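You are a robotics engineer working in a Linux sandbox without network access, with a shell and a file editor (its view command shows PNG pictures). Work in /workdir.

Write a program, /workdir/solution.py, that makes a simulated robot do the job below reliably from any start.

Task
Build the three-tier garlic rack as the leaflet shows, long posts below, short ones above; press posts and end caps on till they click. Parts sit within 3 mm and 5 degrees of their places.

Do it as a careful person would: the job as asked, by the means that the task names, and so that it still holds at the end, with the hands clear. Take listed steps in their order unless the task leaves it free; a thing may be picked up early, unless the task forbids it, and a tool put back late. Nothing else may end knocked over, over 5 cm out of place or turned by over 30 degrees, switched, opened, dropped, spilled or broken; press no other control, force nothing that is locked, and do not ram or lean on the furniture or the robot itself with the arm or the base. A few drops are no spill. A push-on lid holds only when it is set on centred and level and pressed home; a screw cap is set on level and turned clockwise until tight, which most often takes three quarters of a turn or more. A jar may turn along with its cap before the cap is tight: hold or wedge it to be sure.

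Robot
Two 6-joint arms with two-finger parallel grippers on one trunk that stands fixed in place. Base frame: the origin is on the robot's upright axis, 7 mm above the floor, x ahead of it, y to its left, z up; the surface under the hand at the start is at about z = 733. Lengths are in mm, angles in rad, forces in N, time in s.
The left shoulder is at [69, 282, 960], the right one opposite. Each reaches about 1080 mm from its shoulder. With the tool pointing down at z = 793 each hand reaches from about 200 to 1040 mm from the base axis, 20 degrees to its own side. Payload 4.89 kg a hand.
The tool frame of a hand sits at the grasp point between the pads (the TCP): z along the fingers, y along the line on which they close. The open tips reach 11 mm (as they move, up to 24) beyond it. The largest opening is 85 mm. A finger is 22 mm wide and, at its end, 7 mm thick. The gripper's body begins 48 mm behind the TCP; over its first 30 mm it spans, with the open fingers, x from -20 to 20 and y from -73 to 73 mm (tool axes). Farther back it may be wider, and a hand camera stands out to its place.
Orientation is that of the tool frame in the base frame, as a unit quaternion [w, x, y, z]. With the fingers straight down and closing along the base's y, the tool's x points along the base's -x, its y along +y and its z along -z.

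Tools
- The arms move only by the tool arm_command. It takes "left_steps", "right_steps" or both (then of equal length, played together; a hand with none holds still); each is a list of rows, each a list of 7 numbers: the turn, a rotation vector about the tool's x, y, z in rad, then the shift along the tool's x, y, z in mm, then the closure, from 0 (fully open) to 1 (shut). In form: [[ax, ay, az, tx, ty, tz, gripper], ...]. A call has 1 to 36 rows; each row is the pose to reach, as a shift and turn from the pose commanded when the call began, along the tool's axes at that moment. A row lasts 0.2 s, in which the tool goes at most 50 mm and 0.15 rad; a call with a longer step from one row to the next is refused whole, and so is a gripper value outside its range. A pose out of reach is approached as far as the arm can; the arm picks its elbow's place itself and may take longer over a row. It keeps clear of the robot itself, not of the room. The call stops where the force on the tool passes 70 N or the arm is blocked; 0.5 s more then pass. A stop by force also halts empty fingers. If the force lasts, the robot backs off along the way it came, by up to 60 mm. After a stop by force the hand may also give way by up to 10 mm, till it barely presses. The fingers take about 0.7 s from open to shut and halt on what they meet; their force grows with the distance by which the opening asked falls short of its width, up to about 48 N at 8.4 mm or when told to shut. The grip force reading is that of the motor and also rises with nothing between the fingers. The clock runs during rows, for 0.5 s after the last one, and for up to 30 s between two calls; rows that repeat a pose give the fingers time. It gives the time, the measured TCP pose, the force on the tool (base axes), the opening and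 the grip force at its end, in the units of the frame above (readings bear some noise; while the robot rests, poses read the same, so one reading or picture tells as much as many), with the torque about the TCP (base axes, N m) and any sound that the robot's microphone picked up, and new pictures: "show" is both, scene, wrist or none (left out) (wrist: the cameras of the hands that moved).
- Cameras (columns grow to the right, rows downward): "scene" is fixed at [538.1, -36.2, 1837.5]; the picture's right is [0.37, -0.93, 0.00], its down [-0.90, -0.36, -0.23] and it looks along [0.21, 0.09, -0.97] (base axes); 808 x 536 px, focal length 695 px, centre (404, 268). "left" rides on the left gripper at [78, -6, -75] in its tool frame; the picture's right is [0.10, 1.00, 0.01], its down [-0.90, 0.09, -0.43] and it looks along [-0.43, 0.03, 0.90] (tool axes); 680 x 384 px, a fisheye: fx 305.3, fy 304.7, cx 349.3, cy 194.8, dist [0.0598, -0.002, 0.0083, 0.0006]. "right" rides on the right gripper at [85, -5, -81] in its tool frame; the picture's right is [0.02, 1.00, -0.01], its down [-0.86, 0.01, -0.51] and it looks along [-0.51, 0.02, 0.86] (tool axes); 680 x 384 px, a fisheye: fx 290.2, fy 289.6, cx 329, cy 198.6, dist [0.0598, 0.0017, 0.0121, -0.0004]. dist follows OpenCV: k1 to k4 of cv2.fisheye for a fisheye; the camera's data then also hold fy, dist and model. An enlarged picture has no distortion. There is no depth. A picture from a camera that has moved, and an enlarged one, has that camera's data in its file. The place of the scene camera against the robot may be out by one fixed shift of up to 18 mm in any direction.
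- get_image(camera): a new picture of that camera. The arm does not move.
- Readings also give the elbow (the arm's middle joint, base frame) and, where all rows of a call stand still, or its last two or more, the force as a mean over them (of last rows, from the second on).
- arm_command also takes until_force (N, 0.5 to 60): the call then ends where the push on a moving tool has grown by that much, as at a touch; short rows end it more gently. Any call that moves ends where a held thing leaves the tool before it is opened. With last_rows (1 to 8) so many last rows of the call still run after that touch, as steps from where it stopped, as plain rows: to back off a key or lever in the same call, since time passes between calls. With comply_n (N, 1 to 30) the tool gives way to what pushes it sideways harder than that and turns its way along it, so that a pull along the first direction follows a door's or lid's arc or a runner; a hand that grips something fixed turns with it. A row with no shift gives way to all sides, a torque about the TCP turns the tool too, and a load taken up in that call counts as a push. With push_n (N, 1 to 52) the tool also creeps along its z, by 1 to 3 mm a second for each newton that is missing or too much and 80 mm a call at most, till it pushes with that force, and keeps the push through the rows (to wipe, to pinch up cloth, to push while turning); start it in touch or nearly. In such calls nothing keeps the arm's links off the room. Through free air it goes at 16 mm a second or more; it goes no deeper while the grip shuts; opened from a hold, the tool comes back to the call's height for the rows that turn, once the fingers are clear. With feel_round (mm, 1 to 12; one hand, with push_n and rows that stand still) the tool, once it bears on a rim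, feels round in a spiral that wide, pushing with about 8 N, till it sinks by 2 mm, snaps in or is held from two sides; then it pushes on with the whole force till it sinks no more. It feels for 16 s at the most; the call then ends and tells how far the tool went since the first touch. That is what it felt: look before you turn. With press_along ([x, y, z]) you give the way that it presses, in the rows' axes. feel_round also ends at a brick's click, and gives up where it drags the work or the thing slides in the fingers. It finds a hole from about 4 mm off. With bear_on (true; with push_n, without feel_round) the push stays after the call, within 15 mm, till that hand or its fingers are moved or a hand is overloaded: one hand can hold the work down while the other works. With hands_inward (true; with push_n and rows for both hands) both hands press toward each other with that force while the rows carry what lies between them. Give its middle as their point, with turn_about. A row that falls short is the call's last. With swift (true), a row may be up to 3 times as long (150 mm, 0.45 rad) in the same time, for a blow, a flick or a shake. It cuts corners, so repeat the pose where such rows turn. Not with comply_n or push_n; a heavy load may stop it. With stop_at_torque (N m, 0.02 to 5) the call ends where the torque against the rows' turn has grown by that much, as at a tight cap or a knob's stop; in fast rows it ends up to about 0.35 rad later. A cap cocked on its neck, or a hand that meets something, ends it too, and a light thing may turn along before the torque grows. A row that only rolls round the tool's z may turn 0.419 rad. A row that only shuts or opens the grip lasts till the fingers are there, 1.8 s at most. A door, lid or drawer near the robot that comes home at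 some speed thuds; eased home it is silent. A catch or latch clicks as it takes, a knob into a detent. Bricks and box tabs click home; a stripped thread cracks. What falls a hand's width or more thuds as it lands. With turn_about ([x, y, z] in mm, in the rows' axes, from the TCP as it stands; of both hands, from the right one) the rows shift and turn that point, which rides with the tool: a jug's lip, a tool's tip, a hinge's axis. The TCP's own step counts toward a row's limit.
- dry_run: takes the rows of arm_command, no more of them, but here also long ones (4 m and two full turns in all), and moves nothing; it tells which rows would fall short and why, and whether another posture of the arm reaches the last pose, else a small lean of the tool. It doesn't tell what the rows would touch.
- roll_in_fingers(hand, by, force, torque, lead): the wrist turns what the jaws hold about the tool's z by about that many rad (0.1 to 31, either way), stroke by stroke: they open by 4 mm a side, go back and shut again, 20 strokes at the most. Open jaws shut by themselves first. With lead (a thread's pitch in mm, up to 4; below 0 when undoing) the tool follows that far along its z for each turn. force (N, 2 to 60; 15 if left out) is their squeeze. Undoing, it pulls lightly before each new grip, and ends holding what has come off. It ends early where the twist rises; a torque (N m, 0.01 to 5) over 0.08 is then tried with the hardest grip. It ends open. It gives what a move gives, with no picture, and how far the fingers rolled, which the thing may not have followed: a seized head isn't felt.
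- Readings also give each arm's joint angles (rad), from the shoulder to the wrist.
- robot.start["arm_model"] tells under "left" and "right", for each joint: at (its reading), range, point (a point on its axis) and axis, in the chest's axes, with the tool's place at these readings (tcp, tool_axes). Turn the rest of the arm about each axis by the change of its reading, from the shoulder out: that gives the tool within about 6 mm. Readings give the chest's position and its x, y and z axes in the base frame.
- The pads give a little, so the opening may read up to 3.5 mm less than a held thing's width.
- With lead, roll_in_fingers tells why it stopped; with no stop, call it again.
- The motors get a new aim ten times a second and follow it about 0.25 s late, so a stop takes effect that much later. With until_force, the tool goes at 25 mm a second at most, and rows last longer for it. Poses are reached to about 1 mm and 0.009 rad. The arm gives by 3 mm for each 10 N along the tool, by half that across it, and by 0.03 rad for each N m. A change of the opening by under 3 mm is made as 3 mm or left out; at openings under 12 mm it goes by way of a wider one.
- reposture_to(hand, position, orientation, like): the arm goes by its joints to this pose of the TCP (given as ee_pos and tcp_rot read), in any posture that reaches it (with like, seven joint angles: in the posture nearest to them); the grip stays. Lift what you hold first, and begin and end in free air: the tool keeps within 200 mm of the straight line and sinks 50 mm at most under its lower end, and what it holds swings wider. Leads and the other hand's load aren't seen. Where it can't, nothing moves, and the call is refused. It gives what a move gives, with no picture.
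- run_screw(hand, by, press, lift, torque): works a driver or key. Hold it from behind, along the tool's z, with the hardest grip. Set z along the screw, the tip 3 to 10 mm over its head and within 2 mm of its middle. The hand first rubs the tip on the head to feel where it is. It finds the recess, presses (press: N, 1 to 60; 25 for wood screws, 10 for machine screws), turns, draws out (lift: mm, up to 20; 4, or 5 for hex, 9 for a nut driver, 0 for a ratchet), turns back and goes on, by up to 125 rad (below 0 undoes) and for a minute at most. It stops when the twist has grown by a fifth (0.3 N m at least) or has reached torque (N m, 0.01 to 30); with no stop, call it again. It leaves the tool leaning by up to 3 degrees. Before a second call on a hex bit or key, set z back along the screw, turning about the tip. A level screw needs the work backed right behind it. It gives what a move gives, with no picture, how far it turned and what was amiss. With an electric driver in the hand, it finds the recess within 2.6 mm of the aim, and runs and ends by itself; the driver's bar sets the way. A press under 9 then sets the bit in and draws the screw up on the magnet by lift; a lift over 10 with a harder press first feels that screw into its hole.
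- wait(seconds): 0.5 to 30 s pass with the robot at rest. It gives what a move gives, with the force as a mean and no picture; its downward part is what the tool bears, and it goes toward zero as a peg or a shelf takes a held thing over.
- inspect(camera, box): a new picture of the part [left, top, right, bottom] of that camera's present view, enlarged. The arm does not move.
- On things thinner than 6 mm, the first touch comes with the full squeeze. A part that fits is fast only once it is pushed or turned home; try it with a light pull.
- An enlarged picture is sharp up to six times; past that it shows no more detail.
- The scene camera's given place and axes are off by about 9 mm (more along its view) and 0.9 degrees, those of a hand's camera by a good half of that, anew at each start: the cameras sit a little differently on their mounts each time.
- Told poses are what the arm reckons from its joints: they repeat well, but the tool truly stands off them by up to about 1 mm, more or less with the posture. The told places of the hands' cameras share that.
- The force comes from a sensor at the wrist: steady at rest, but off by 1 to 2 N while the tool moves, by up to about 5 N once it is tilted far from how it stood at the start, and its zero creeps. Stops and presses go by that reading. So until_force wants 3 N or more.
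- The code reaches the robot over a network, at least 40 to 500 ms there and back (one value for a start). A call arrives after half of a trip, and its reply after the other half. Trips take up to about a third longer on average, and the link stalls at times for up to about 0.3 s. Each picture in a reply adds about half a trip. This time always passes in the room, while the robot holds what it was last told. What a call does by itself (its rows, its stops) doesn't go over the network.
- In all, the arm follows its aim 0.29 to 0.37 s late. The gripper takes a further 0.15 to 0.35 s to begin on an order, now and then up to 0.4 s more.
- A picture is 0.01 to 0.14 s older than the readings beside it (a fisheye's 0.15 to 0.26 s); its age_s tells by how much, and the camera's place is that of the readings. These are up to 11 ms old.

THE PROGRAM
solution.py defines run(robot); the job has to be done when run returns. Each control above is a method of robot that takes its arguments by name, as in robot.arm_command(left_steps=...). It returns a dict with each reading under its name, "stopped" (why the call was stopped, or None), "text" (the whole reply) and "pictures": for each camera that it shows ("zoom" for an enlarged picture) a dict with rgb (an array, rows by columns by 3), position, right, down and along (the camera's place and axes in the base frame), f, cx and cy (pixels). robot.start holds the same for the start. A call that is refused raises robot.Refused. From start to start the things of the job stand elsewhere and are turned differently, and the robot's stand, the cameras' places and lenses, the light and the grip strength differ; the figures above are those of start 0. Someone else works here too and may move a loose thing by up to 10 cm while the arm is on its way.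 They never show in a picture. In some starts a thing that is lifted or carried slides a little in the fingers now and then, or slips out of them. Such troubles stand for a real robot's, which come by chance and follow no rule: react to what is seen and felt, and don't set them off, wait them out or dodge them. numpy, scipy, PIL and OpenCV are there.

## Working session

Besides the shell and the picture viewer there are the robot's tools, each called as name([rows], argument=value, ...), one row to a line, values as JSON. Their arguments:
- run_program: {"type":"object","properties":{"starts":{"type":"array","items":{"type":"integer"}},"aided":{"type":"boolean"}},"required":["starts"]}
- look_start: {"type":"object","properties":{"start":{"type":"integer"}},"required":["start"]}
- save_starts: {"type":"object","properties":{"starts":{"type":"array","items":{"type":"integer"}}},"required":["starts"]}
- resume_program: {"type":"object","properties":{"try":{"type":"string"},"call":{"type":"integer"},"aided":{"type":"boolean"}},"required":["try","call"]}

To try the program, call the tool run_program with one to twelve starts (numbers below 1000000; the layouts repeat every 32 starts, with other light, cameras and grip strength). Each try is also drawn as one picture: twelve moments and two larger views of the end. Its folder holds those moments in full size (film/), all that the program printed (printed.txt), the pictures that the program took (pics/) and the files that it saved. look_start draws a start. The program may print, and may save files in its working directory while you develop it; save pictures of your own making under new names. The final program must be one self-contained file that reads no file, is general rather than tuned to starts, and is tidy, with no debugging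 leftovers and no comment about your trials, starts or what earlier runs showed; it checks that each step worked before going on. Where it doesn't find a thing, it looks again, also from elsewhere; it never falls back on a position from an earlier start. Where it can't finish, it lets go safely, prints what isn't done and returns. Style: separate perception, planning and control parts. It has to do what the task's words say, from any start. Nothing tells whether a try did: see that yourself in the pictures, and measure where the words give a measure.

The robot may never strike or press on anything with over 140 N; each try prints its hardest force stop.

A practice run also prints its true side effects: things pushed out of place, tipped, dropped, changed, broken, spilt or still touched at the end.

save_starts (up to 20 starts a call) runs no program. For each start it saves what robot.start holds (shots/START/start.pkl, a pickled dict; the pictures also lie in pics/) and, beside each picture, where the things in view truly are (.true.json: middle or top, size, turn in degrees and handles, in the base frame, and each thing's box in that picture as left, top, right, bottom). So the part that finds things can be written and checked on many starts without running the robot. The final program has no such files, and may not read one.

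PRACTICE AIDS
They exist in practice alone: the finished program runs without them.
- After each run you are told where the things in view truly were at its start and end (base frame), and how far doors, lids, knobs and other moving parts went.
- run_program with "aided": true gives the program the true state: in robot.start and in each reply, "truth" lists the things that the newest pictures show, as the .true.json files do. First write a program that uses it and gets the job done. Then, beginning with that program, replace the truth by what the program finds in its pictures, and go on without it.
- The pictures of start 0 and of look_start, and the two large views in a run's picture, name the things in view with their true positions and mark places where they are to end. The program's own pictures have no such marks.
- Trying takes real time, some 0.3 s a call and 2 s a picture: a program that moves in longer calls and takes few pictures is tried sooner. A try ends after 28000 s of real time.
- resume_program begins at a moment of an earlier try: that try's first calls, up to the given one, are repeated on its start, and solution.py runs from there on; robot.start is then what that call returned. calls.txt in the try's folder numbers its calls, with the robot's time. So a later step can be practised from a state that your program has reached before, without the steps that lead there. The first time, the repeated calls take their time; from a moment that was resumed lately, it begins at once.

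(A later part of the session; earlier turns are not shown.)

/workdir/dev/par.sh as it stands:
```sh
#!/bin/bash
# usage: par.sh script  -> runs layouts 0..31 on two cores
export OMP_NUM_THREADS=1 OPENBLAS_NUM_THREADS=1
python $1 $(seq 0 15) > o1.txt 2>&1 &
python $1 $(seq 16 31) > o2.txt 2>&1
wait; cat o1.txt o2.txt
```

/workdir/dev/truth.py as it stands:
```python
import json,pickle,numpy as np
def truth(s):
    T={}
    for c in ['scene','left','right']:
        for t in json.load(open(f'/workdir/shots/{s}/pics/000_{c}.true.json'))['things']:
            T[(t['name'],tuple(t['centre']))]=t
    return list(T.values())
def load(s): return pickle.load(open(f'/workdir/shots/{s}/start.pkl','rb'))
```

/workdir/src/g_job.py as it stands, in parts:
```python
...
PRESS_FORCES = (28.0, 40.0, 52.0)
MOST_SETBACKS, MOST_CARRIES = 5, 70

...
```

```bash
cd /workdir && cat src/c_find.py; cat dev/trace.py; cat dev/lib.py; cat mk.sh par.sh dev/sub.py
```

```text
# ======================================================================================
# Perception: finding baskets, posts, caps and the leaflet
# ======================================================================================

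WORK_AREA = np.array([[450.0, -800.0], [1250.0, 800.0]])


def level_grid(area, z, step):
    """Points (rows, columns, 3) that cover a level rectangle."""
    x, y = np.meshgrid(*(np.arange(low, high, step) for low, high in np.transpose(area)), indexing="ij")
    return np.dstack([x, y, np.full(x.shape, z)])


def peaks_of(scores, least, spacing, most):
    """Indices of the highest local peaks of a map."""
    scores, found = scores.copy(), []
    while len(found) < most and scores.max() > least:
        row, column = np.unravel_index(np.argmax(scores), scores.shape)
        found.append((row, column))
        cv2.circle(scores, (int(column), int(row)), spacing, -1, -1)
    return found


def slide_to_edges(thing, view, reach_mm, others=()):
    """Slides a thing along its level to where its outline matches the view best; returns how well."""
    outline = Outline(thing, view, others)
    if len(outline) < 12:
        return 0.0
    shift, score = outline.best_shift(reach_mm)
    thing.position += view.on_level(view.project(thing.middle) + shift, thing.middle[2]) - thing.middle
    return score * min(1.0, 2 * len(outline) / outline.possible)


def basket_guesses(view, colour, z, scales, others=()):
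    """Rough poses of an upright basket at height z, the likeliest first."""
    grid = level_grid(WORK_AREA, z + 20, 6)
    pixels = view.project(grid)
    seen = sample(view.mask(colour).astype(np.float32), pixels) * view.frames(pixels)
    scores = cv2.GaussianBlur(seen, (0, 0), 7) - 1.3 * cv2.GaussianBlur(seen, (0, 0), 22)
    guesses = []
    for peak in peaks_of(scores, 0.1, 25, 3):
        tries = [Thing("basket", [*grid[peak][:2], z], yawed(yaw), scale, colour)
                 for yaw in np.radians(np.arange(0, 180, 7.5)) for scale in scales]
        matches = [slide_to_edges(basket, view, 40, others) for basket in tries]
        guesses.append((max(matches) + scores[peak], tries[np.argmax(matches)]))
    return [basket for _, basket in sorted(guesses, key=lambda guess: -guess[0])]


def first_baskets(view, z):
    """The baskets in one view while the kit's scale is still unknown."""
    found, scales = {}, (0.93, 1.0, 1.07)
    for colour in COLOURS:
        for basket in basket_guesses(view, colour, z, scales):
            Adjustment([basket], [view], ANY_SIZE).run(8)
            if support(basket, [view])[0] > 0.55 and 0.8 < basket.scale < 1.25:
                found[colour], scales = basket, (basket.scale,)
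                break
    return found


def find_basket(views, colour, heights, scale, others):
    """A basket that stands, level or nearly so, at one of the heights."""
    best, best_support = None, 0.6
    for z in heights:
        for view in views:
            for guess in basket_guesses(view, colour, z, (scale,), others)[:1]:
                for freedom, bonus in ((ON_TABLE, 0.1), (FREE, 0.0)):
                    basket = guess.copy()
                    Adjustment([basket], views, freedom, others).run(15).run(4)
                    borne, shown = support(basket, views, others)
                    if borne + bonus > best_support and shown > 0.6:
                        best, best_support = basket, borne + bonus
                    if best_support > 0.92:
                        return best
    return best


def table_brightness(view):
    """Brightness of each pixel against that of the table round it."""
    light, peak = view.channel("white"), view.rgb.max(2)
    grey = (light > 0.8 * peak) & (light > 40)
    middle = np.zeros_like(grey)
    middle[grey.shape[0] // 6:-grey.shape[0] // 4, grey.shape[1] // 6:-grey.shape[1] // 6] = True
    level = np.median(light[grey & middle]) if (grey & middle).any() else 100.0
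    table = (grey & (light > 0.72 * level) & (light < 1.25 * level)).astype(np.float32)
    small = [cv2.GaussianBlur(cv2.resize(image, None, fx=0.125, fy=0.125, interpolation=cv2.INTER_AREA), (0, 0), 4)
             for image in (light * table, table)]
    return light / cv2.resize((small[0] + 0.02 * level) / (small[1] + 0.02), tuple(map(int, view.size)))


def whiteness(view, ground, others):
    """How white each pixel is (0 to 1); negative where the leaflet or the robot leaves that open."""
    pixels = np.dstack(np.meshgrid(*(np.arange(1.5, size, 4) for size in view.size)))
    paper = [other for other in others if other.kind == "leaflet"]
    covered = view.hidden(view.on_level(pixels, ground).reshape(-1, 3), paper).reshape(pixels.shape[:2])
    covered = cv2.resize(covered.astype(np.float32), tuple(map(int, view.size))) > 0
    return np.where(covered, -1, np.clip((table_brightness(view) - 1.15) / 0.25, 0, 1)).astype(np.float32)


def white_map(views, whites, grid, others):
    """For each point of the grid, how well the views agree that it is white (0 to 1)."""
    pixels = [view.project(grid) for view in views]
    votes = np.array([sample(white, places) for white, places in zip(whites, pixels)])
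    valid = np.array([view.frames(places) for view, places in zip(views, pixels)]) & (votes >= 0)
    votes *= valid
    likely = votes.sum(0) > 0.9
    for view, sees in zip(views, valid):
        sees[likely] &= ~view.hidden(grid[likely], others)
    return (likely * (votes * valid).sum(0) / np.maximum(valid.sum(0), 2)).astype(np.float32)


def lying_part(kind, middle, heading, ground, scale):
    """A post or cap on its side, its top toward the heading."""
    part = Thing(kind, [0, 0, 0], yawed(heading) @ turn([0, np.pi / 2, 0]), scale)
    part.position = np.array([*middle[:2], ground + part.radius]) - part.middle
    return part


def low_part_guesses(agreement, grid, peak, ground, scale):
    """Caps in any posture and lying posts that could make the low white blob at the peak."""
    _, labels = cv2.connectedComponents((agreement > 0.75 * agreement[peak]).astype(np.uint8))
    blob = grid[labels == labels[peak]]
    blob = blob[np.linalg.norm(blob - grid[peak], axis=1) < 90]
    way = np.linalg.svd(blob - blob.mean(0), full_matrices=False)[2][0]
    along = (blob - blob.mean(0)) @ way
    if np.ptp(along) > 32:
        middle, heading = blob.mean(0) + way * (along.max() + along.min()) / 2, np.arctan2(way[1], way[0])
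        return [lying_part(kind, middle, heading + flip, ground, scale)
                for kind in POSTS for flip in (0, np.pi)]
    x, y = grid[peak][:2]
    return [Thing("cap", [x, y, ground], scale=scale),
            Thing("cap", [x, y, ground + CAP_HEIGHT * scale], turn([np.pi, 0, 0]), scale),
            *(lying_part("cap", grid[peak], heading, ground, scale) for heading in np.radians(np.arange(0, 360, 30)))]


def part_guesses(views, whites, area, ground, scale, others, least):
    """Groups of rival guesses, one group for each spot where the views agree on a white top."""
    for height in (LONG_POST, SHORT_POST, CAP_HEIGHT - 3):
        grid = level_grid(area, ground + height * scale, 2.5)
        agreement = cv2.GaussianBlur(white_map(views, whites, grid, others), (0, 0), 1.4)
        for peak in peaks_of(agreement, least, 7, 30):
            if any(other.distance(grid[peak][None])[0] < 5 for other in others):
                continue
            if height > CAP_HEIGHT:
                yield [Thing(kind, [*grid[peak][:2], ground], scale=scale) for kind in POSTS]
            else:
                yield low_part_guesses(agreement, grid, peak, ground, scale)


def find_parts(views, ground, scale, wanted, others, area=WORK_AREA):
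    """Posts and caps on a level; wanted tells how many of each kind. Clear finds come first and hide what is behind."""
    whites = [whiteness(view, ground, others) for view in views]
    others, found = list(others), []
    for least_agreement, least_support in ((0.7, 0.68), (0.45, 0.55)):
        if all(sum(part.kind == kind for _, part in found) >= count for kind, count in wanted.items()):
            break
        for rivals in part_guesses(views, whites, area, ground, scale, others, least_agreement):
            best, best_support = None, least_support
            for part in rivals:
                Adjustment([part], views, ON_TABLE, others).run(3)
                borne, shown = support(part, views, others)
                apart = all(other.distance(part.middle[None])[0] > 4 for other in others)
                if borne > best_support and shown > 1.2 and apart:
                    best, best_support = part, borne
                if best and best.kind == "cap" and best.axis[2] > 0.9 and best_support > 0.72:
                    break
            if best:
                others.append(best)
                found.append((best_support, best))
    ranked = [part for _, part in sorted(found, key=lambda find: -find[0])]
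    return [part for kind, count in wanted.items() for part in [p for p in ranked if p.kind == kind][:count]]


def sheet_guesses(view, z):
    """Leaflets whose lower edge is a long straight border of a bright patch."""
    paper = cv2.morphologyEx((table_brightness(view) > 1.22).astype(np.uint8), cv2.MORPH_CLOSE, np.ones((5, 5)))
    for contour in cv2.findContours(paper, cv2.RETR_EXTERNAL, cv2.CHAIN_APPROX_NONE)[0]:
        if cv2.contourArea(contour) < 3000:
            continue
        corners = view.on_level(cv2.approxPolyDP(contour, 4, True)[:, 0], z)
        for a, b in zip(corners, np.roll(corners, -1, axis=0)):
            way = unit(b - a)
            if 170 < np.linalg.norm(b - a) < 1.2 * SHEET_WIDTH:
                axes = yawed(np.arctan2(way[0], -way[1])) @ turn([0, SHEET_LEAN, 0])
                for foot in (a + way * SHEET_WIDTH / 2, b - way * SHEET_WIDTH / 2):
                    if (view.eye - foot) @ axes[:, 0] < 0:
                        yield Thing("sheet", foot, axes)


def panel_colours(view, sheet, row, column):
    """For each colour, its share of a panel of the leaflet and how far down the panel it lies."""
    across, down = np.meshgrid(np.linspace(0.05, 0.95, 50), np.linspace(0.03, 0.97, 60))
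    points = np.dstack([0 * across, (0.48 - 0.24 * (column + across)) * SHEET_WIDTH,
                        (0.885 - 0.425 * (row + down)) * SHEET_HEIGHT])
    pixels = view.project(sheet.to_world(points))
    panel = sample(view.rgb, pixels)
    hsv = cv2.cvtColor(np.float32(panel / np.percentile(panel, 85, axis=(0, 1))), cv2.COLOR_RGB2HSV)
    result = {}
    for colour, (middle, spread, _) in HUES.items():
        inked = (np.abs((hsv[..., 0] - middle + 180) % 360 - 180) < spread) & (hsv[..., 1] > 0.3) & view.frames(pixels)
        result[colour] = inked.mean(), np.median(down[inked]) if inked.any() else 0.0
    return result


def read_leaflet(view, z, others):
    """The leaflet and the baskets' colours from the bottom up, or None.

    The order is that of the drawing of the finished rack; the view from above has to agree with it.
    """
    best, best_support = None, 0.35
    for sheet in sheet_guesses(view, z):
        Adjustment([sheet], [view], ON_TABLE, others).run(12)
        sizing = Adjustment([sheet], [view], ANY_SIZE, others)
        for reach_mm in (25, 12, 6, 3):
            sizing.step(reach_mm, 0, False)
        finished, from_above = panel_colours(view, sheet, 1, 2), panel_colours(view, sheet, 1, 3)
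        order = sorted(COLOURS, key=lambda colour: -finished[colour][1])
        legible = all(finished[colour][0] > 0.025 for colour in COLOURS)
        agreed = from_above[order[2]][0] > 0.12 + 2 * sum(from_above[colour][0] for colour in order[:2])
        if legible and agreed:
            outline = Outline(sheet, view, others)
            match = outline.best_shift(15)[1] if len(outline) > 20 else 0.0
            if match > best_support:
                stand = Thing("leaflet", sheet.position, sheet.axes, sheet.scale)
                best, best_support = (stand, order), match
    return best



# ---- dev tracing ----
import builtins, pickle, time, traceback
np.set_printoptions(suppress=True, linewidth=200, precision=2)
_log = open('log.txt', 'w')
_st = dict(t=0, truth=[], n=0, views=[], job=None)
def L(*a): builtins.print('[%d %.0f]' % (_st['n'], _st['t']), *a, file=_log, flush=True)
def print(*a): L('PRINT', *a); builtins.print(*a)
class _Robot:
    def __init__(s, r): s.r = r; s.start = r.start; s.Refused = r.Refused
    def arm_command(s, **k):
        o = s.r.arm_command(**k); _st['t'] = o['time_s']; _st['n'] += 1; a = 'left' if 'left_steps' in k else 'right'
        if o['stopped'] or o.get('heard') or len(k) > 1:
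            L('   cmd', a[0], {x: y for x, y in k.items() if 'steps' not in x}, o[a + '_ee_pos'], 'F', o[a + '_force'], 'w', o[a + '_grip_width'], o.get('heard') or '', (o['stopped'] or '')[:110].replace('the force on the tool changed by as much as was asked; the commanded pose now lies', 'force'))
        return o
    def inspect(s, **k):
        o = s.r.inspect(**k); _st['n'] += 1; _st['truth'] = o.get('truth') or []
        return o
    def __getattr__(s, n): return getattr(s.r, n)
def _err(t):
    c = [x for x in _st['truth'] if t.name in x['name']]
    if not c: return ''
    x = min(c, key=lambda x: np.linalg.norm(t.middle - x['centre']))
    return 'vs truth %s tilt %s' % ((t.middle - x['centre']).round(1), x['tilt'])
def _dump(t): return None if t is None else (t.kind, t.position.copy(), t.axes.copy(), t.scale, t.colour)
_vi = View.__init__
def _vinit(s, camera, picture, correction, blockers=()):
    _vi(s, camera, picture, correction, blockers); j = _st['job']; w = j.world; s.n = _st['n']
    _st['views'].append(dict(n=s.n, cam=camera, pic={k: v for k, v in picture.items() if k != 'rgb'}, corr=correction.copy(),
        arms={a: (x.pose.copy(), x.width, _dump(x.held)) for a, x in j.arms.items()},
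        balls=[(b.centres, b.radii) for b in blockers if isinstance(b, Balls)],
        world=w and dict(ground=w.ground, scale=w.scale, order=w.order, leaflet=_dump(w.leaflet), loose=[_dump(t) for t in w.loose], outline=w.outline,
                         base=w.rack and _dump(w.rack.base), built=w.rack and [w.rack.places.index(p) for p in w.rack.built])))
    pickle.dump(_st['views'], open('views.pkl', 'wb'))
View.__init__ = _vinit
_refit = refit
def refit(thing, views, others, freedom, *a):
    t0 = thing.copy(); r = _refit(thing, views, others, freedom, *a)
    if len(views) == 1 or not r:
        L('  refit', 'free' if freedom[2] > 2 else 'table', thing.name, r, 'd', thing.position - t0.position, 'tilt', (1000 * (thing.axis - t0.axis)).round(), 'sup', np.array(support(thing, views, others)), _err(thing))
    return r
_sr = sight_rack
def sight_rack(world, views, held=()):
    top = world.rack.top()[0]; t0 = top.copy(); r = _sr(world, views, held); t = top.copy()
    if r is not None: t.pose = r @ t.pose
    L('  rack', r is not None, 'd', t.position - t0.position, 'rot', (1000 * turn_vector(t.axes @ t0.axes.T)).round(), 'sup', np.array(support(t, views, [x for x in [*world.things, *held] if x is not top])), _err(top))
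    return r
_fw = first_world
def first_world(views, corrections):
    t0 = time.process_time(); w = _fw(views, corrections)
    L('first world %.0fs' % (time.process_time() - t0), w and (round(w.ground, 1), round(w.scale * 188, 1), w.order, missing(w)), corrections)
    if w: L('   ', ' | '.join('%s %s %.2f' % (t.name[0], t.middle.round(1), support(t, views, w.things)[0]) for t in w.loose))
    return w
_ts = take_stock
def take_stock(world, views):
    t0 = time.process_time(); old = list(world.loose); _ts(world, views)
    L('stock %.0fs' % (time.process_time() - t0), len(views), 'missing', missing(world), 'new', [(t.name, t.middle.round(), t.axis) for t in world.loose if t not in old] if world.rack else '')
_co = Job.carry_out
def _carry_out(s, c):
    L('CARRY', c.side, c.thing.name, c.thing.middle.round(), '->', c.goal.position.round(), 'seat' if c.goal in s.world.rack.places else 'aside', 'lean %d/%d' % tuple(np.degrees(np.arccos(np.clip(-p[2, 2], -1, 1))).round() for p in (c.pick, c.place)), 'camz %.1f' % c.place[2, 0], 'cost %.1f' % c.cost)
    _co(s, c)
Job.carry_out = _carry_out
_aim = Job.aim
def _aim2(s, arm, *a):
    r = _aim(s, arm, *a); L('  aim', r[:3, 3], 'w', arm.width); return r
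Job.aim = _aim2
def run(robot):
    _st['job'] = Job(_Robot(robot))
    try: _st['job'].run()
    except Exception: L(traceback.format_exc()); raise
import sys,types,glob,pickle,numpy as np,cv2,time
np.set_printoptions(suppress=True,linewidth=200,precision=3)
S=types.ModuleType('S'); sys.modules['S']=S
for f in sorted(glob.glob('/workdir/src/*.py')): exec(compile(open(f).read(),f,'exec'),S.__dict__)
def draw(view,things,k=1,others=None):
    im=np.clip(view.rgb[:,:,::-1],0,255).astype(np.uint8).copy()
    im=cv2.resize(im,None,fx=k,fy=k,interpolation=cv2.INTER_CUBIC)
    for t in things:
        o=S.Outline(t,view,things if others is None else others)
        if len(o)<3: continue
        near=max(1,.5*o.zoom); off,d=o.offsets(near+1)
        for p,a,b in zip(o.pixels,off,d):
            cv2.circle(im,tuple(int(round(x)) for x in ((p+.5)*k-.5)*16),16,(255,255,0) if abs(a)<near and b>.15 else (255,0,255),-1,cv2.LINE_AA,4)
    return im
def from_truth(T):
    s=[t for t in T if 'basket' in t['name']][0]['size'][0]/188; out=[]
    for t in T:
        c=np.array(t['centre']); n=t['name']; z=t['foot_top_z'][0]
        if 'basket' in n: out.append(S.Thing('basket',[*c[:2],z],S.yawed(np.radians(t['yaw'])),s,n.split()[0]))
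        elif n!='leaflet' and t['tilt']<30: out.append(S.Thing(n.replace('end ',''),[*c[:2],z],None,s))
    return out
def views_of(d):
    V=[]
    for x in d['data']:
        b=[]; c=x['cam']; st=x['state']
        if c!='scene':
            q=st[c+'_tcp_rot']; b=[S.Thing('fingers',st[c+'_ee_pos'],S.Rotation.from_quat([*q[1:],q[0]]).as_matrix(),shape=S.finger_shape(round(st[c+'_grip_width']),2))]
        V.append(S.View(c,x['pic'],np.zeros(6),b))
    return V
def replay(run):
    """list of (record, View, World) of a traced run"""
    import json
    out=[]; R=pickle.load(open(f'/workdir/runs/{run}/views.pkl','rb')); files=sorted(glob.glob(f'/workdir/runs/{run}/pics/*_zoom.png'),key=lambda f:int(f.split('/')[-1].split('_')[0]))
    for r,f in zip(R,files): r['file']=f
    return {r['n']:r for r in R if 'file' in r}
def view(r,corr=None):
    pic=dict(r['pic'],rgb=cv2.imread(r['file'])[:,:,::-1]); c=r['cam']
    b=[S.Balls(*x) for x in r['balls']] if c=='scene' else [S.Thing('fingers',r['arms'][c][0][:3,3],r['arms'][c][0][:3,:3],shape=S.finger_shape(round(r['arms'][c][1]),1))]
    return S.View(c,pic,r['corr'] if corr is None else corr[c],b)
def world(r):
    w=r['world']; W=S.World(w['ground'],w['scale'],S.Thing(*w['leaflet']),w['order'],[S.Thing(*t) for t in w['loose']],w['outline'])
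    if w['base']: W.rack=S.Rack(S.Thing(*w['base']),w['order']); W.rack.built=[W.rack.places[i] for i in w['built']]
    return W
def held(r):
    h=r['arms'][r['cam']][2]; return h and S.Thing(*h)
def tile(ims,cols,w,out='/workdir/dev/t.jpg',labels=None):
    cells=[]
    for i,im in enumerate(ims):
        k=w/max(im.shape[:2]); im=cv2.resize(im,None,fx=k,fy=k,interpolation=cv2.INTER_AREA); c=np.zeros((w,w,3),np.uint8); c[:im.shape[0],:im.shape[1]]=im[:w,:w]
        if labels: cv2.putText(c,str(labels[i]),(4,16),0,.55,(0,255,255),1,cv2.LINE_AA)
        cells.append(c)
    while len(cells)%cols: cells.append(0*cells[0])
    cv2.imwrite(out,np.vstack([np.hstack(cells[i:i+cols]) for i in range(0,len(cells),cols)]))
#!/bin/bash
cd /workdir; if [ "$1" = final ]; then cat src/*.py > solution.py; else cat src/*.py dev/trace.py "$@" > solution.py; fi; python -m py_compile solution.py && rm -rf __pycache__
def sub(p,a,b):
    p='/workdir/src/'+p+'.py' if '/' not in p else p
    s=open(p).read(); assert s.count(a)==1,(p,a,s.count(a)); open(p,'w').write(s.replace(a,b))cat: par.sh: No such file or directory
```

```bash
cd /workdir && ls; ls dev runs runs/009_start0; cat dev/par.sh; cat dev/simplan.py; sed -n 1,45p runs/009_start0/log.txt | cut -c1-220
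```

```text
dev
mk.sh
pics
runs
shots
solution.py
src
start0
dev:
base.py
dims.py
e1.py
e2.py
exp.py
lay.png
lay.py
lib.py
m0.jpg
m12.jpg
m18.jpg
m24.jpg
m30.jpg
m6.jpg
mont.py
o1.txt
o2.txt
par.sh
simplan.py
sub.py
t.jpg
t0.jpg
t1.py
t28.jpg
t5.jpg
tf.py
tile.py
tp.py
trace.py
truth.py

runs:
003_start12
004_start0
004_start28
004_start5
005_start0
007_start0
008_start0
009_start0

runs/009_start0:
calls.txt
film
film.png
log.txt
pics
printed.txt
solution.py
views.pkl
#!/bin/bash
# usage: par.sh script  -> runs layouts 0..31 on two cores
export OMP_NUM_THREADS=1 OPENBLAS_NUM_THREADS=1
python $1 $(seq 0 15) > o1.txt 2>&1 &
python $1 $(seq 16 31) > o2.txt 2>&1
wait; cat o1.txt o2.txt
from lib import *
from truth import *
import sys
def world_of(s):
    T=truth(s); d=load(s); things=from_truth(T); sc=things[0].scale; z=things[0].position[2]
    v=S.View('scene',d['pictures']['scene'],np.zeros(6))
    B=[t for t in things if t.kind=='basket']
    bb=[b.copy() for b in B]; a=S.Adjustment(bb,[v],np.full(7,1e-5),calibrate=True); a.spread[a.slots['world']]=1e-5; a.run(55).run(5)
    for t in T:
        if t['name']!='leaflet' and t['tilt']>30:
            c=[S.lying_part(t['name'],t['centre'],h,z,sc) for h in np.radians(np.arange(0,360,7.5))]
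            sco=[S.Outline(p,v).best_shift(2)[1] for p in c]; things.append(c[int(np.argmax(sco))])
    sheet,order=S.read_leaflet(v,z,B)
    pts=np.vstack([t.balls()[0][:,:2] for t in things])
    w=S.World(z,sc,sheet,order,things,S.ConvexHull(pts).equations)
    arms={}
    for a in S.SIDES:
        p=d['pictures'][a]; q=d[a+'_tcp_rot']; tool=S.pose_of(d[a+'_ee_pos'],S.Rotation.from_quat([*q[1:],q[0]]).as_matrix())
        arms[a]=S.Kinematics(d['arm_model'][a],np.array(d['chest position']),np.linalg.inv(tool)@S.pose_of(p['position'],np.column_stack([p['right'],p['down'],p['along']])))
    return w,arms
def sim(s,verbose=False,jitter=None):
    w,arms=world_of(s); P=S.Planner(arms,w); t0=time.time()
    w.rack=P.choose_site(); g=[t for t in w.loose if t.colour==w.order[0]][0]; t1=time.time()
    out=['%d site %s->%s'%(s,g.position[:2].round(),w.rack.base.position[:2].round())]
    if np.allclose(g.pose,w.rack.base.pose): w.loose.remove(g); w.rack.built.append(w.rack.base)
    at={a:S.park_pose(arms[a]) for a in arms}; last=None; n=0
    while w.rack.open_places() and n<40:
        if jitter: jitter(w,n)
        c=P.next_carry(last); n+=1
        if not c: out.append('STUCK '+w.rack.open_places()[0].name); break
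        k=arms[c.side]; seat=c.goal in w.rack.places; flag=''
        if last and last!=c.side:
            if not S.find_route(arms[last],at[last],S.park_pose(arms[last]),arms[last].hand_balls(36),S.solids(w.things,w.ground),w.ground): flag+='!P'
            at[last]=S.park_pose(arms[last])
        if not S.find_route(k,at[c.side],c.pick,k.hand_balls(c.grasp.opening),S.solids(w.things,w.ground),w.ground): flag+='!A'
        w.loose.remove(c.thing); hb=k.hand_balls(c.grasp.width); tb=c.thing.balls()
        body=np.vstack([hb[0],S.placed(np.linalg.inv(c.pick),tb[0])]),np.append(hb[1],tb[1])
        if not S.find_route(k,c.pick,c.place,body,S.solids(w.things,w.ground),w.ground): flag+='!C'
        (w.rack.built if seat else w.loose).append(c.goal); at[c.side]=c.place; last=c.side
        out.append('%s%s%s%d/%.1f%s'%('' if seat else '*',c.thing.name[0],c.side[0].upper(),round(np.degrees(np.arccos(min(1,-c.place[2,2])))),c.cost,flag))
    print(' '.join(out),'n=%d t=%.0f+%.0f'%(n,t1-t0,time.time()-t1),flush=True)
if __name__=='__main__':
    for s in map(int,sys.argv[1:]): sim(s)
[17 52] stock 3s 7 missing {} new 
[17 52] first world 8s (np.float64(734.6), np.float64(178.4), ['green', 'yellow', 'red'], {}) {'scene': array([-13.98,  -3.55,  -1.07,  -0.  ,   0.01,  -0.01]), 'left': array([-2.64, -5.47, -7.11, -0.01, -0.  , -0.01]), 
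[17 52]     g [832.8 -46.4 759.2] 0.96 | y [734.8 323.3 759.2] 0.99 | r [ 760.7 -351.1  759.2] 0.99 | l [729.2  38.1 779.5] 0.85 | l [835.1 117.7 779.5] 0.85 | l [ 821.1 -236.2  779.5] 0.83 | l [ 724.5 -173.2  779.5] 0.8
[17 52] CARRY left long post [ 725. -173.  780.] -> [915.   5. 774.] seat lean 20/20 camz -0.3 cost 0.1
[21 78]   refit table long post True d [-0.94 -1.13 -0.  ] tilt [-0. -0.  0.] sup [0.86 0.93] vs truth [-0.4 -0.3  1.5] tilt 0
[22 82]    cmd l {'until_force': 6.0} [722.6, -172.8, 805.3] F [-1.1, 0.8, 0.2] w 34.7  
[25 88]   refit free long post True d [-0.17 -0.3  -0.65] tilt [ 4. -0. -0.] sup [0.61 0.58] vs truth [-0.3 -0.2  0.1] tilt 1
[26 88]   rack True d [ 0.71 -0.61 -0.86] rot [-0.  2. -1.] sup [1.   0.58] vs truth [0.5 0.  1.2] tilt 0
[26 88]   aim [913.85   4.81 844.75] w 19.3
[29 94]    cmd l {'until_force': 6.0} [914.2, 4.3, 846.7] F [-0.5, 1.0, 1.5] w 19.3  stopped in row 6 (left hand): the force on the tool changed by as much as was asked; the commanded pose now li
[30 96]    cmd l {'until_force': 28.0} [914.9, 4.0, 845.4] F [-1.0, 0.8, 3.7] w 19.3 snap stopped in row 7 (left hand): the force on the tool changed by as much as was asked; the commanded pose now li
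[31 98] CARRY left long post [729.  38. 780.] -> [760.  16. 774.] seat lean 0/0 camz 0.0 cost 0.0
[33 101]   refit table long post True d [-0.45 -0.19  0.  ] tilt [-0. -0. -0.] sup [0.98 1.  ] vs truth [-0.2 -0.1  1.5] tilt 0
[34 106]    cmd l {'until_force': 6.0} [728.1, 37.3, 805.1] F [-0.1, -0.2, 0.4] w 35.3  
[37 111]   refit free long post True d [ 0.16 -0.55 -0.21] tilt [2. 1. 0.] sup [0.67 0.53] vs truth [-0.3 -0.4  0.8] tilt 0
[38 111]   rack True d [ 0.95 -0.25 -0.76] rot [ -0.  -2. -11.] sup [1.   0.45] vs truth [ 0.5 -0.2  1.2] tilt 0
[38 111]   aim [761.45  16.64 844.69] w 18.4
[41 116]    cmd l {'until_force': 6.0} [761.4, 16.3, 846.8] F [-0.3, -0.1, 1.0] w 18.4  stopped in row 6 (left hand): the force on the tool changed by as much as was asked; the commanded pose now li
[42 118]    cmd l {'until_force': 28.0} [762.5, 16.4, 845.6] F [-1.3, -0.9, 2.1] w 18.4 snap stopped in row 6 (left hand): the force on the tool changed by as much as was asked; the commanded pose now li
[43 120] CARRY left long post [835. 118. 780.] -> [752. -97. 774.] seat lean 0/0 camz 0.0 cost 0.0
[45 123]   refit table long post True d [-0.08 -0.03  0.  ] tilt [-0. -0.  0.] sup [0.99 0.95] vs truth [-0.9 -0.3  1.5] tilt 0
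[46 128]    cmd l {'until_force': 6.0} [835.3, 117.7, 805.5] F [-0.4, -0.5, -0.4] w 34.7  
[49 135]   refit free long post True d [-0.09  0.1  -0.25] tilt [-3. -3. -0.] sup [0.68 0.58] vs truth [-0.2  0.2  1.4] tilt 0
[50 135]   rack True d [ 1.34 -0.68 -0.17] rot [-2. -1. -1.] sup [0.94 0.55] vs truth [-0.2  0.1  1.2] tilt 0
[50 135]   aim [753.63 -97.67 845.5 ] w 18.7
[53 140]    cmd l {'until_force': 6.0} [753.3, -97.7, 847.1] F [0.0, -0.1, 1.8] w 18.7  stopped in row 6 (left hand): the force on the tool changed by as much as was asked; the commanded pose now li
[54 142]    cmd l {'until_force': 28.0} [754.0, -98.1, 845.8] F [-0.3, 0.2, 2.8] w 18.7 snap stopped in row 6 (left hand): the force on the tool changed by as much as was asked; the commanded pose now li
[55 144] CARRY right long post [ 821. -236.  780.] -> [ 908. -111.  774.] seat lean 10/10 camz -0.2 cost 0.0
[58 156]   refit table long post True d [-0.09 -0.62 -0.  ] tilt [-0. -0.  0.] sup [0.94 1.  ] vs truth [-0.   1.2  1.5] tilt 0
[59 160]    cmd r {'until_force': 6.0} [820.1, -237.1, 804.7] F [0.0, 0.1, -0.2] w 35.3  
[62 166]   refit free long post True d [ 0.09 -0.07 -0.58] tilt [10. -0.  0.] sup [0.59 0.57] vs truth [0.2 0.4 0.4] tilt 0
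[63 166]   rack True d [ 1.49  0.71 -0.44] rot [1. 0. 5.] sup [0.99 0.64] vs truth [0.3 0.8 1.2] tilt 0
[63 166]   aim [ 908.64 -110.43  845.36] w 18.7
[66 172]    cmd r {'until_force': 6.0} [908.6, -110.3, 846.1] F [-0.1, 0.3, 1.2] w 18.7  stopped in row 6 (right hand): the force on the tool changed by as much as was asked; the commanded pose now l
[67 174]    cmd r {'until_force': 28.0} [909.3, -110.3, 844.9] F [-1.4, -0.6, 3.2] w 18.7 snap stopped in row 7 (right hand): the force on the tool changed by as much as was asked; the commanded pose now l
[68 175] CARRY left yellow basket [735. 323. 759.] -> [837. -47. 855.] seat lean 10/10 camz -0.2 cost 0.0
[71 186]   refit table yellow basket True d [ 0.03  0.92 -0.  ] tilt [ 0. -0. -0.] sup [0.98 0.98] vs truth [-0.1  0.2  1.2] tilt 0
[72 192]    cmd l {'until_force': 6.0} [699.0, 368.0, 769.4] F [0.3, -0.2, 0.6] w 25.2  
[75 200]   refit free yellow basket True d [ 0.31 -0.04 -0.89] tilt [ -3. -12.  -0.] sup [1.   0.32] vs truth [-0.3 -0.   1.1] tilt 0
[76 200]   rack True d [-0.39 -0.65  0.17] rot [-0. -0.  3.] sup [0.95 0.55] vs truth [-0.1  0.1  1.2] tilt 0
[76 200]   aim [840.11   9.45 889.8 ] w 3.6
[79 206]    cmd l {'until_force': 6.0} [840.5, 8.9, 891.0] F [-0.4, 0.9, 0.8] w 3.6  stopped in row 7 (left hand): the force on the tool changed by as much as was asked; the commanded pose now li
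[80 208] CARRY left short post [ 703. -120.  768.] -> [919.   3. 895.] seat lean 20/20 camz -0.3 cost 0.2
[82 211]   refit table short post True d [-0.84 -0.94  0.  ] tilt [-0. -0.  0.] sup [0.89 1.  ] vs truth [-0.5 -0.5  1.7] tilt 0
[83 219]    cmd l {'until_force': 6.0} [701.9, -118.9, 781.2] F [-0.1, 0.8, 0.4] w 34.7  
```

```bash
cd /workdir && sed -i 's/^MOST_SETBACKS, MOST_CARRIES = 5, 70/MOST_SETBACKS, MOST_CARRIES = 7, 70/' src/g_job.py && ./mk.sh
```

```text
(no output)
```

run_program(starts=[2,3,11,12,13,16], aided=true)

```text
start 2: the program ran to its end; ended at 749 s after 288 calls; force stops 0; side effects: none; picture: runs/010_start2/film.png
truly, at the start (base frame, mm): green basket middle [867.0, 76.0, 759.0], turned 138.0 degrees; yellow basket middle [1043.0, -276.0, 759.0], turned 178.0 degrees; red basket middle [731.0, 456.0, 759.0], turned 92.0 degrees; long post middle [711.0, 183.0, 781.0], turned -17.0 degrees; long post middle [860.0, -121.0, 781.0], turned 47.0 degrees; long post middle [855.0, 273.0, 781.0], turned -10.0 degrees; long post middle [796.0, -94.0, 781.0], turned 34.0 degrees; short post middle [699.0, -85.0, 768.0], turned 2.0 degrees; short post middle [757.0, 226.0, 768.0], turned 46.0 degrees; short post middle [793.0, 252.0, 768.0], turned -30.0 degrees; short post middle [977.0, -109.0, 741.0], turned -163.0 degrees; end cap middle [683.0, 125.0, 742.0], turned 28.0 degrees; end cap middle [684.0, 51.0, 742.0], turned 23.0 degrees; end cap middle [707.0, -8.0, 742.0], turned 30.0 degrees; end cap middle [727.0, -47.0, 742.0], turned -2.0 degrees
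truly, at the end (base frame, mm): green basket middle [838.0, 60.0, 759.0], turned 121.0 degrees; yellow basket middle [838.0, 60.0, 894.0], turned 121.0 degrees; red basket middle [838.0, 61.0, 1002.0], turned -59.0 degrees; long post middle [848.0, 168.0, 826.0], turned -31.0 degrees; long post middle [739.0, 101.0, 826.0], turned 49.0 degrees; long post middle [938.0, 19.0, 826.0], turned -38.0 degrees; long post middle [829.0, -47.0, 826.0], turned 21.0 degrees; short post middle [738.0, 102.0, 948.0], turned 4.0 degrees; short post middle [847.0, 168.0, 948.0], turned 3.0 degrees; short post middle [829.0, -47.0, 948.0], turned -105.0 degrees; short post middle [938.0, 19.0, 948.0], turned 137.0 degrees; end cap middle [938.0, 19.0, 1030.0], turned 21.0 degrees; end cap middle [828.0, -47.0, 1032.0], turned 22.0 degrees; end cap middle [739.0, 102.0, 1030.0], turned 58.0 degrees; end cap middle [847.0, 168.0, 1032.0], turned 14.0 degrees
Looking again: the rack isn't where it was.
no click
Looking again: the cap doesn't go onto its place.
no click
[]

start 3: the program ran to its end; ended at 729 s after 286 calls; force stops 0; side effects: none; picture: runs/010_start3/film.png
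truly, at the start (base frame, mm): green basket middle [990.0, 90.0, 763.0], turned 42.0 degrees; yellow basket middle [857.0, -235.0, 763.0], turned -84.0 degrees; red basket middle [817.0, 521.0, 763.0], turned -129.0 degrees; long post middle [769.0, -48.0, 786.0], turned 4.0 degrees; long post middle [848.0, 18.0, 786.0], turned -17.0 degrees; long post middle [830.0, 233.0, 786.0], turned -9.0 degrees; long post middle [896.0, 274.0, 786.0], turned 0.0 degrees; short post middle [806.0, 67.0, 773.0], turned -16.0 degrees; short post middle [889.0, 322.0, 773.0], turned 28.0 degrees; short post middle [778.0, 131.0, 773.0], turned -17.0 degrees; short post middle [822.0, -87.0, 773.0], turned -1.0 degrees; end cap middle [748.0, 214.0, 747.0], turned 2.0 degrees; end cap middle [713.0, 86.0, 747.0], turned 97.0 degrees; end cap middle [742.0, 38.0, 747.0], turned -133.0 degrees; end cap middle [736.0, -9.0, 747.0], turned -151.0 degrees
truly, at the end (base frame, mm): green basket middle [883.0, 151.0, 763.0], turned -31.0 degrees; yellow basket middle [884.0, 151.0, 898.0], turned -31.0 degrees; red basket middle [885.0, 151.0, 1007.0], turned 149.0 degrees; long post middle [776.0, 141.0, 831.0], turned 18.0 degrees; long post middle [926.0, 52.0, 831.0], turned -17.0 degrees; long post middle [841.0, 250.0, 831.0], turned -9.0 degrees; long post middle [990.0, 162.0, 831.0], turned 15.0 degrees; short post middle [991.0, 161.0, 952.0], turned -61.0 degrees; short post middle [841.0, 250.0, 952.0], turned 27.0 degrees; short post middle [776.0, 140.0, 952.0], turned -32.0 degrees; short post middle [926.0, 52.0, 952.0], turned 14.0 degrees; end cap middle [927.0, 52.0, 1035.0], turned 1.0 degrees; end cap middle [992.0, 161.0, 1035.0], turned 112.0 degrees;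 end cap middle [777.0, 140.0, 1035.0], turned -103.0 degrees; end cap middle [842.0, 250.0, 1035.0], turned -152.0 degrees
Looking again: the fingers met something on the way to the yellow basket.
Looking again: the cap doesn't go onto its place.
[]

start 11: the program ran to its end; ended at 810 s after 286 calls; force stops 0; side effects: none; picture: runs/010_start11/film.png
truly, at the start (base frame, mm): green basket middle [873.0, -123.0, 774.0], turned -98.0 degrees; red basket middle [899.0, -458.0, 774.0], turned 149.0 degrees; yellow basket middle [877.0, 223.0, 774.0], turned 49.0 degrees; long post middle [711.0, 71.0, 797.0], turned 1.0 degrees; long post middle [886.0, 81.0, 797.0], turned -11.0 degrees; long post middle [810.0, -242.0, 797.0], turned 36.0 degrees; long post middle [753.0, -234.0, 797.0], turned -10.0 degrees; short post middle [995.0, -73.0, 783.0], turned 19.0 degrees; short post middle [688.0, -306.0, 783.0], turned -22.0 degrees; short post middle [926.0, -279.0, 756.0], turned 105.0 degrees; short post middle [962.0, 3.0, 783.0], turned 29.0 degrees; end cap middle [801.0, 48.0, 757.0], turned -154.0 degrees; end cap middle [714.0, -20.0, 757.0], turned -75.0 degrees; end cap middle [684.0, -109.0, 757.0], turned 117.0 degrees; end cap middle [690.0, -192.0, 757.0], turned -9.0 degrees
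truly, at the end (base frame, mm): green basket middle [874.0, -122.0, 774.0], turned -99.0 degrees; red basket middle [874.0, -122.0, 909.0], turned -99.0 degrees; yellow basket middle [874.0, -122.0, 1017.0], turned 81.0 degrees; long post middle [950.0, -46.0, 841.0], turned -8.0 degrees; long post middle [825.0, -27.0, 841.0], turned -20.0 degrees; long post middle [924.0, -218.0, 841.0], turned 42.0 degrees; long post middle [798.0, -199.0, 841.0], turned -4.0 degrees; short post middle [798.0, -198.0, 963.0], turned 41.0 degrees; short post middle [924.0, -218.0, 963.0], turned -17.0 degrees; short post middle [951.0, -46.0, 963.0], turned 112.0 degrees; short post middle [825.0, -26.0, 963.0], turned 49.0 degrees; end cap middle [800.0, 48.0, 757.0], turned -154.0 degrees; end cap middle [714.0, -20.0, 757.0], turned -75.0 degrees; end cap middle [684.0, -109.0, 757.0], turned 117.0 degrees; end cap middle [690.0, -192.0, 757.0], turned -9.0 degrees
Looking again: the right hand didn't get there (out of reach).
Looking again: the cap isn't where it was.
Looking again: the cap isn't where it was.
Looking again: the cap isn't where it was.
Looking again: the cap isn't where it was.
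Looking again: the cap isn't where it was.
Looking again: the cap isn't where it was.
['cap', 'cap', 'cap', 'cap']

start 12: the program ran to its end; ended at 510 s after 182 calls; force stops 0; side effects: none; picture: runs/010_start12/film.png
truly, at the start (base frame, mm): green basket middle [911.0, -4.0, 763.0], turned -114.0 degrees; yellow basket middle [765.0, 353.0, 763.0], turned -84.0 degrees; red basket middle [856.0, -365.0, 763.0], turned -112.0 degrees; long post middle [747.0, -155.0, 783.0], turned 32.0 degrees; long post middle [846.0, 175.0, 783.0], turned -45.0 degrees; long post middle [793.0, -190.0, 783.0], turned 49.0 degrees; long post middle [766.0, 125.0, 783.0], turned -23.0 degrees; short post middle [756.0, 186.0, 771.0], turned 14.0 degrees; short post middle [772.0, -12.0, 771.0], turned 4.0 degrees; short post middle [851.0, -159.0, 747.0], turned 126.0 degrees; short post middle [1067.0, -119.0, 747.0], turned -171.0 degrees; end cap middle [711.0, 106.0, 748.0], turned -73.0 degrees; end cap middle [694.0, 44.0, 748.0], turned -6.0 degrees; end cap middle [730.0, -4.0, 748.0], turned 7.0 degrees; end cap middle [702.0, -144.0, 748.0], turned 18.0 degrees
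truly, at the end (base frame, mm): green basket middle [919.0, -3.0, 763.0], turned -114.0 degrees; yellow basket middle [919.0, -2.0, 881.0], turned -114.0 degrees; red basket middle [856.0, -365.0, 763.0], turned -112.0 degrees; long post middle [1001.0, 44.0, 822.0], turned 37.0 degrees; long post middle [899.0, 90.0, 822.0], turned -39.0 degrees; long post middle [836.0, -49.0, 822.0], turned 69.0 degrees; long post middle [938.0, -95.0, 822.0], turned -47.0 degrees; short post middle [900.0, 91.0, 929.0], turned 19.0 degrees; short post middle [837.0, -49.0, 929.0], turned 12.0 degrees; short post middle [939.0, -95.0, 929.0], turned 110.0 degrees; short post middle [1069.0, -112.0, 747.0], turned -175.0 degrees; end cap middle [711.0, 106.0, 748.0], turned -73.0 degrees; end cap middle [694.0, 44.0, 748.0], turned -6.0 degrees; end cap middle [730.0, -4.0, 748.0], turned 7.0 degrees; end cap middle [702.0, -144.0, 748.0], turned 18.0 degrees
Looking again: the short post doesn't go onto its place.
Looking again: the fingers didn't close on the short post.
['short post', 'red basket', 'cap', 'cap', 'cap', 'cap']

start 13: the program ran to its end; ended at 635 s after 232 calls; force stops 0; side effects: none; picture: runs/010_start13/film.png
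truly, at the start (base frame, mm): green basket middle [975.0, -92.0, 771.0], turned -105.0 degrees; red basket middle [931.0, 336.0, 771.0], turned 114.0 degrees; yellow basket middle [824.0, -366.0, 771.0], turned 59.0 degrees; long post middle [826.0, 184.0, 794.0], turned -8.0 degrees; long post middle [955.0, -241.0, 794.0], turned 35.0 degrees; long post middle [932.0, 188.0, 794.0], turned -8.0 degrees; long post middle [886.0, -243.0, 794.0], turned -1.0 degrees; short post middle [791.0, -167.0, 780.0], turned 15.0 degrees; short post middle [844.0, -164.0, 780.0], turned 23.0 degrees; short post middle [879.0, 75.0, 780.0], turned -3.0 degrees; short post middle [813.0, 103.0, 780.0], turned -33.0 degrees; end cap middle [862.0, -22.0, 754.0], turned 19.0 degrees; end cap middle [818.0, -94.0, 754.0], turned -28.0 degrees; end cap middle [843.0, 56.0, 754.0], turned 18.0 degrees; end cap middle [761.0, -58.0, 754.0], turned -59.0 degrees
truly, at the end (base frame, mm): green basket middle [929.0, -49.0, 771.0], turned -60.0 degrees; red basket middle [929.0, -50.0, 908.0], turned 120.0 degrees; yellow basket middle [929.0, -51.0, 1019.0], turned 120.0 degrees; long post middle [1030.0, -93.0, 840.0], turned -24.0 degrees; long post middle [917.0, -159.0, 840.0], turned 49.0 degrees; long post middle [941.0, 60.0, 840.0], turned -22.0 degrees; long post middle [828.0, -5.0, 840.0], turned 15.0 degrees; short post middle [917.0, -159.0, 964.0], turned 15.0 degrees; short post middle [1029.0, -94.0, 964.0], turned 23.0 degrees; short post middle [940.0, 59.0, 964.0], turned 27.0 degrees; short post middle [828.0, -6.0, 964.0], turned -33.0 degrees; end cap middle [1029.0, -95.0, 1047.0], turned -86.0 degrees; end cap middle [917.0, -160.0, 1047.0], turned -58.0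 degrees; end cap middle [940.0, 59.0, 1047.0], turned 48.0 degrees; end cap middle [828.0, -7.0, 1047.0], turned -44.0 degrees
Looking again: the left hand didn't get there (out of reach).
[]

start 16: the program ran to its end; ended at 684 s after 285 calls; force stops 0; side effects: none; picture: runs/010_start16/film.png
truly, at the start (base frame, mm): green basket middle [961.0, -209.0, 764.0], turned -41.0 degrees; red basket middle [915.0, 228.0, 764.0], turned 146.0 degrees; yellow basket middle [922.0, -591.0, 764.0], turned 5.0 degrees; long post middle [782.0, -225.0, 785.0], turned -23.0 degrees; long post middle [916.0, -331.0, 785.0], turned -33.0 degrees; long post middle [907.0, -385.0, 785.0], turned 22.0 degrees; long post middle [900.0, -47.0, 785.0], turned -16.0 degrees; short post middle [776.0, -305.0, 747.0], turned -95.0 degrees; short post middle [903.0, 33.0, 773.0], turned 24.0 degrees; short post middle [784.0, 41.0, 773.0], turned -11.0 degrees; short post middle [867.0, -12.0, 773.0], turned 26.0 degrees; end cap middle [768.0, -101.0, 748.0], turned 31.0 degrees; end cap middle [822.0, -81.0, 748.0], turned -52.0 degrees; end cap middle [777.0, -158.0, 748.0], turned 50.0 degrees; end cap middle [846.0, -378.0, 748.0], turned 65.0 degrees
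truly, at the end (base frame, mm): green basket middle [928.0, -198.0, 764.0], turned -91.0 degrees; red basket middle [929.0, -198.0, 891.0], turned 89.0 degrees; yellow basket middle [930.0, -198.0, 993.0], turned 89.0 degrees; long post middle [870.0, -115.0, 827.0], turned -9.0 degrees; long post middle [866.0, -279.0, 827.0], turned -35.0 degrees; long post middle [990.0, -118.0, 827.0], turned 6.0 degrees; long post middle [986.0, -282.0, 827.0], turned -17.0 degrees; short post middle [991.0, -118.0, 942.0], turned 59.0 degrees; short post middle [987.0, -281.0, 942.0], turned -7.0 degrees; short post middle [867.0, -278.0, 942.0], turned -43.0 degrees; short post middle [871.0, -115.0, 942.0], turned 24.0 degrees; end cap middle [868.0, -278.0, 1019.0], turned 58.0 degrees; end cap middle [872.0, -114.0, 1019.0], turned -100.0 degrees; end cap middle [992.0, -117.0, 1019.0], turned 78.0 degrees; end cap middle [988.0, -281.0, 1019.0], turned 95.0 degrees
Looking again: the rack isn't where it was.
Looking again: the right hand didn't get there (out of reach).
Looking again: the right hand didn't get there (out of reach).
[]
```

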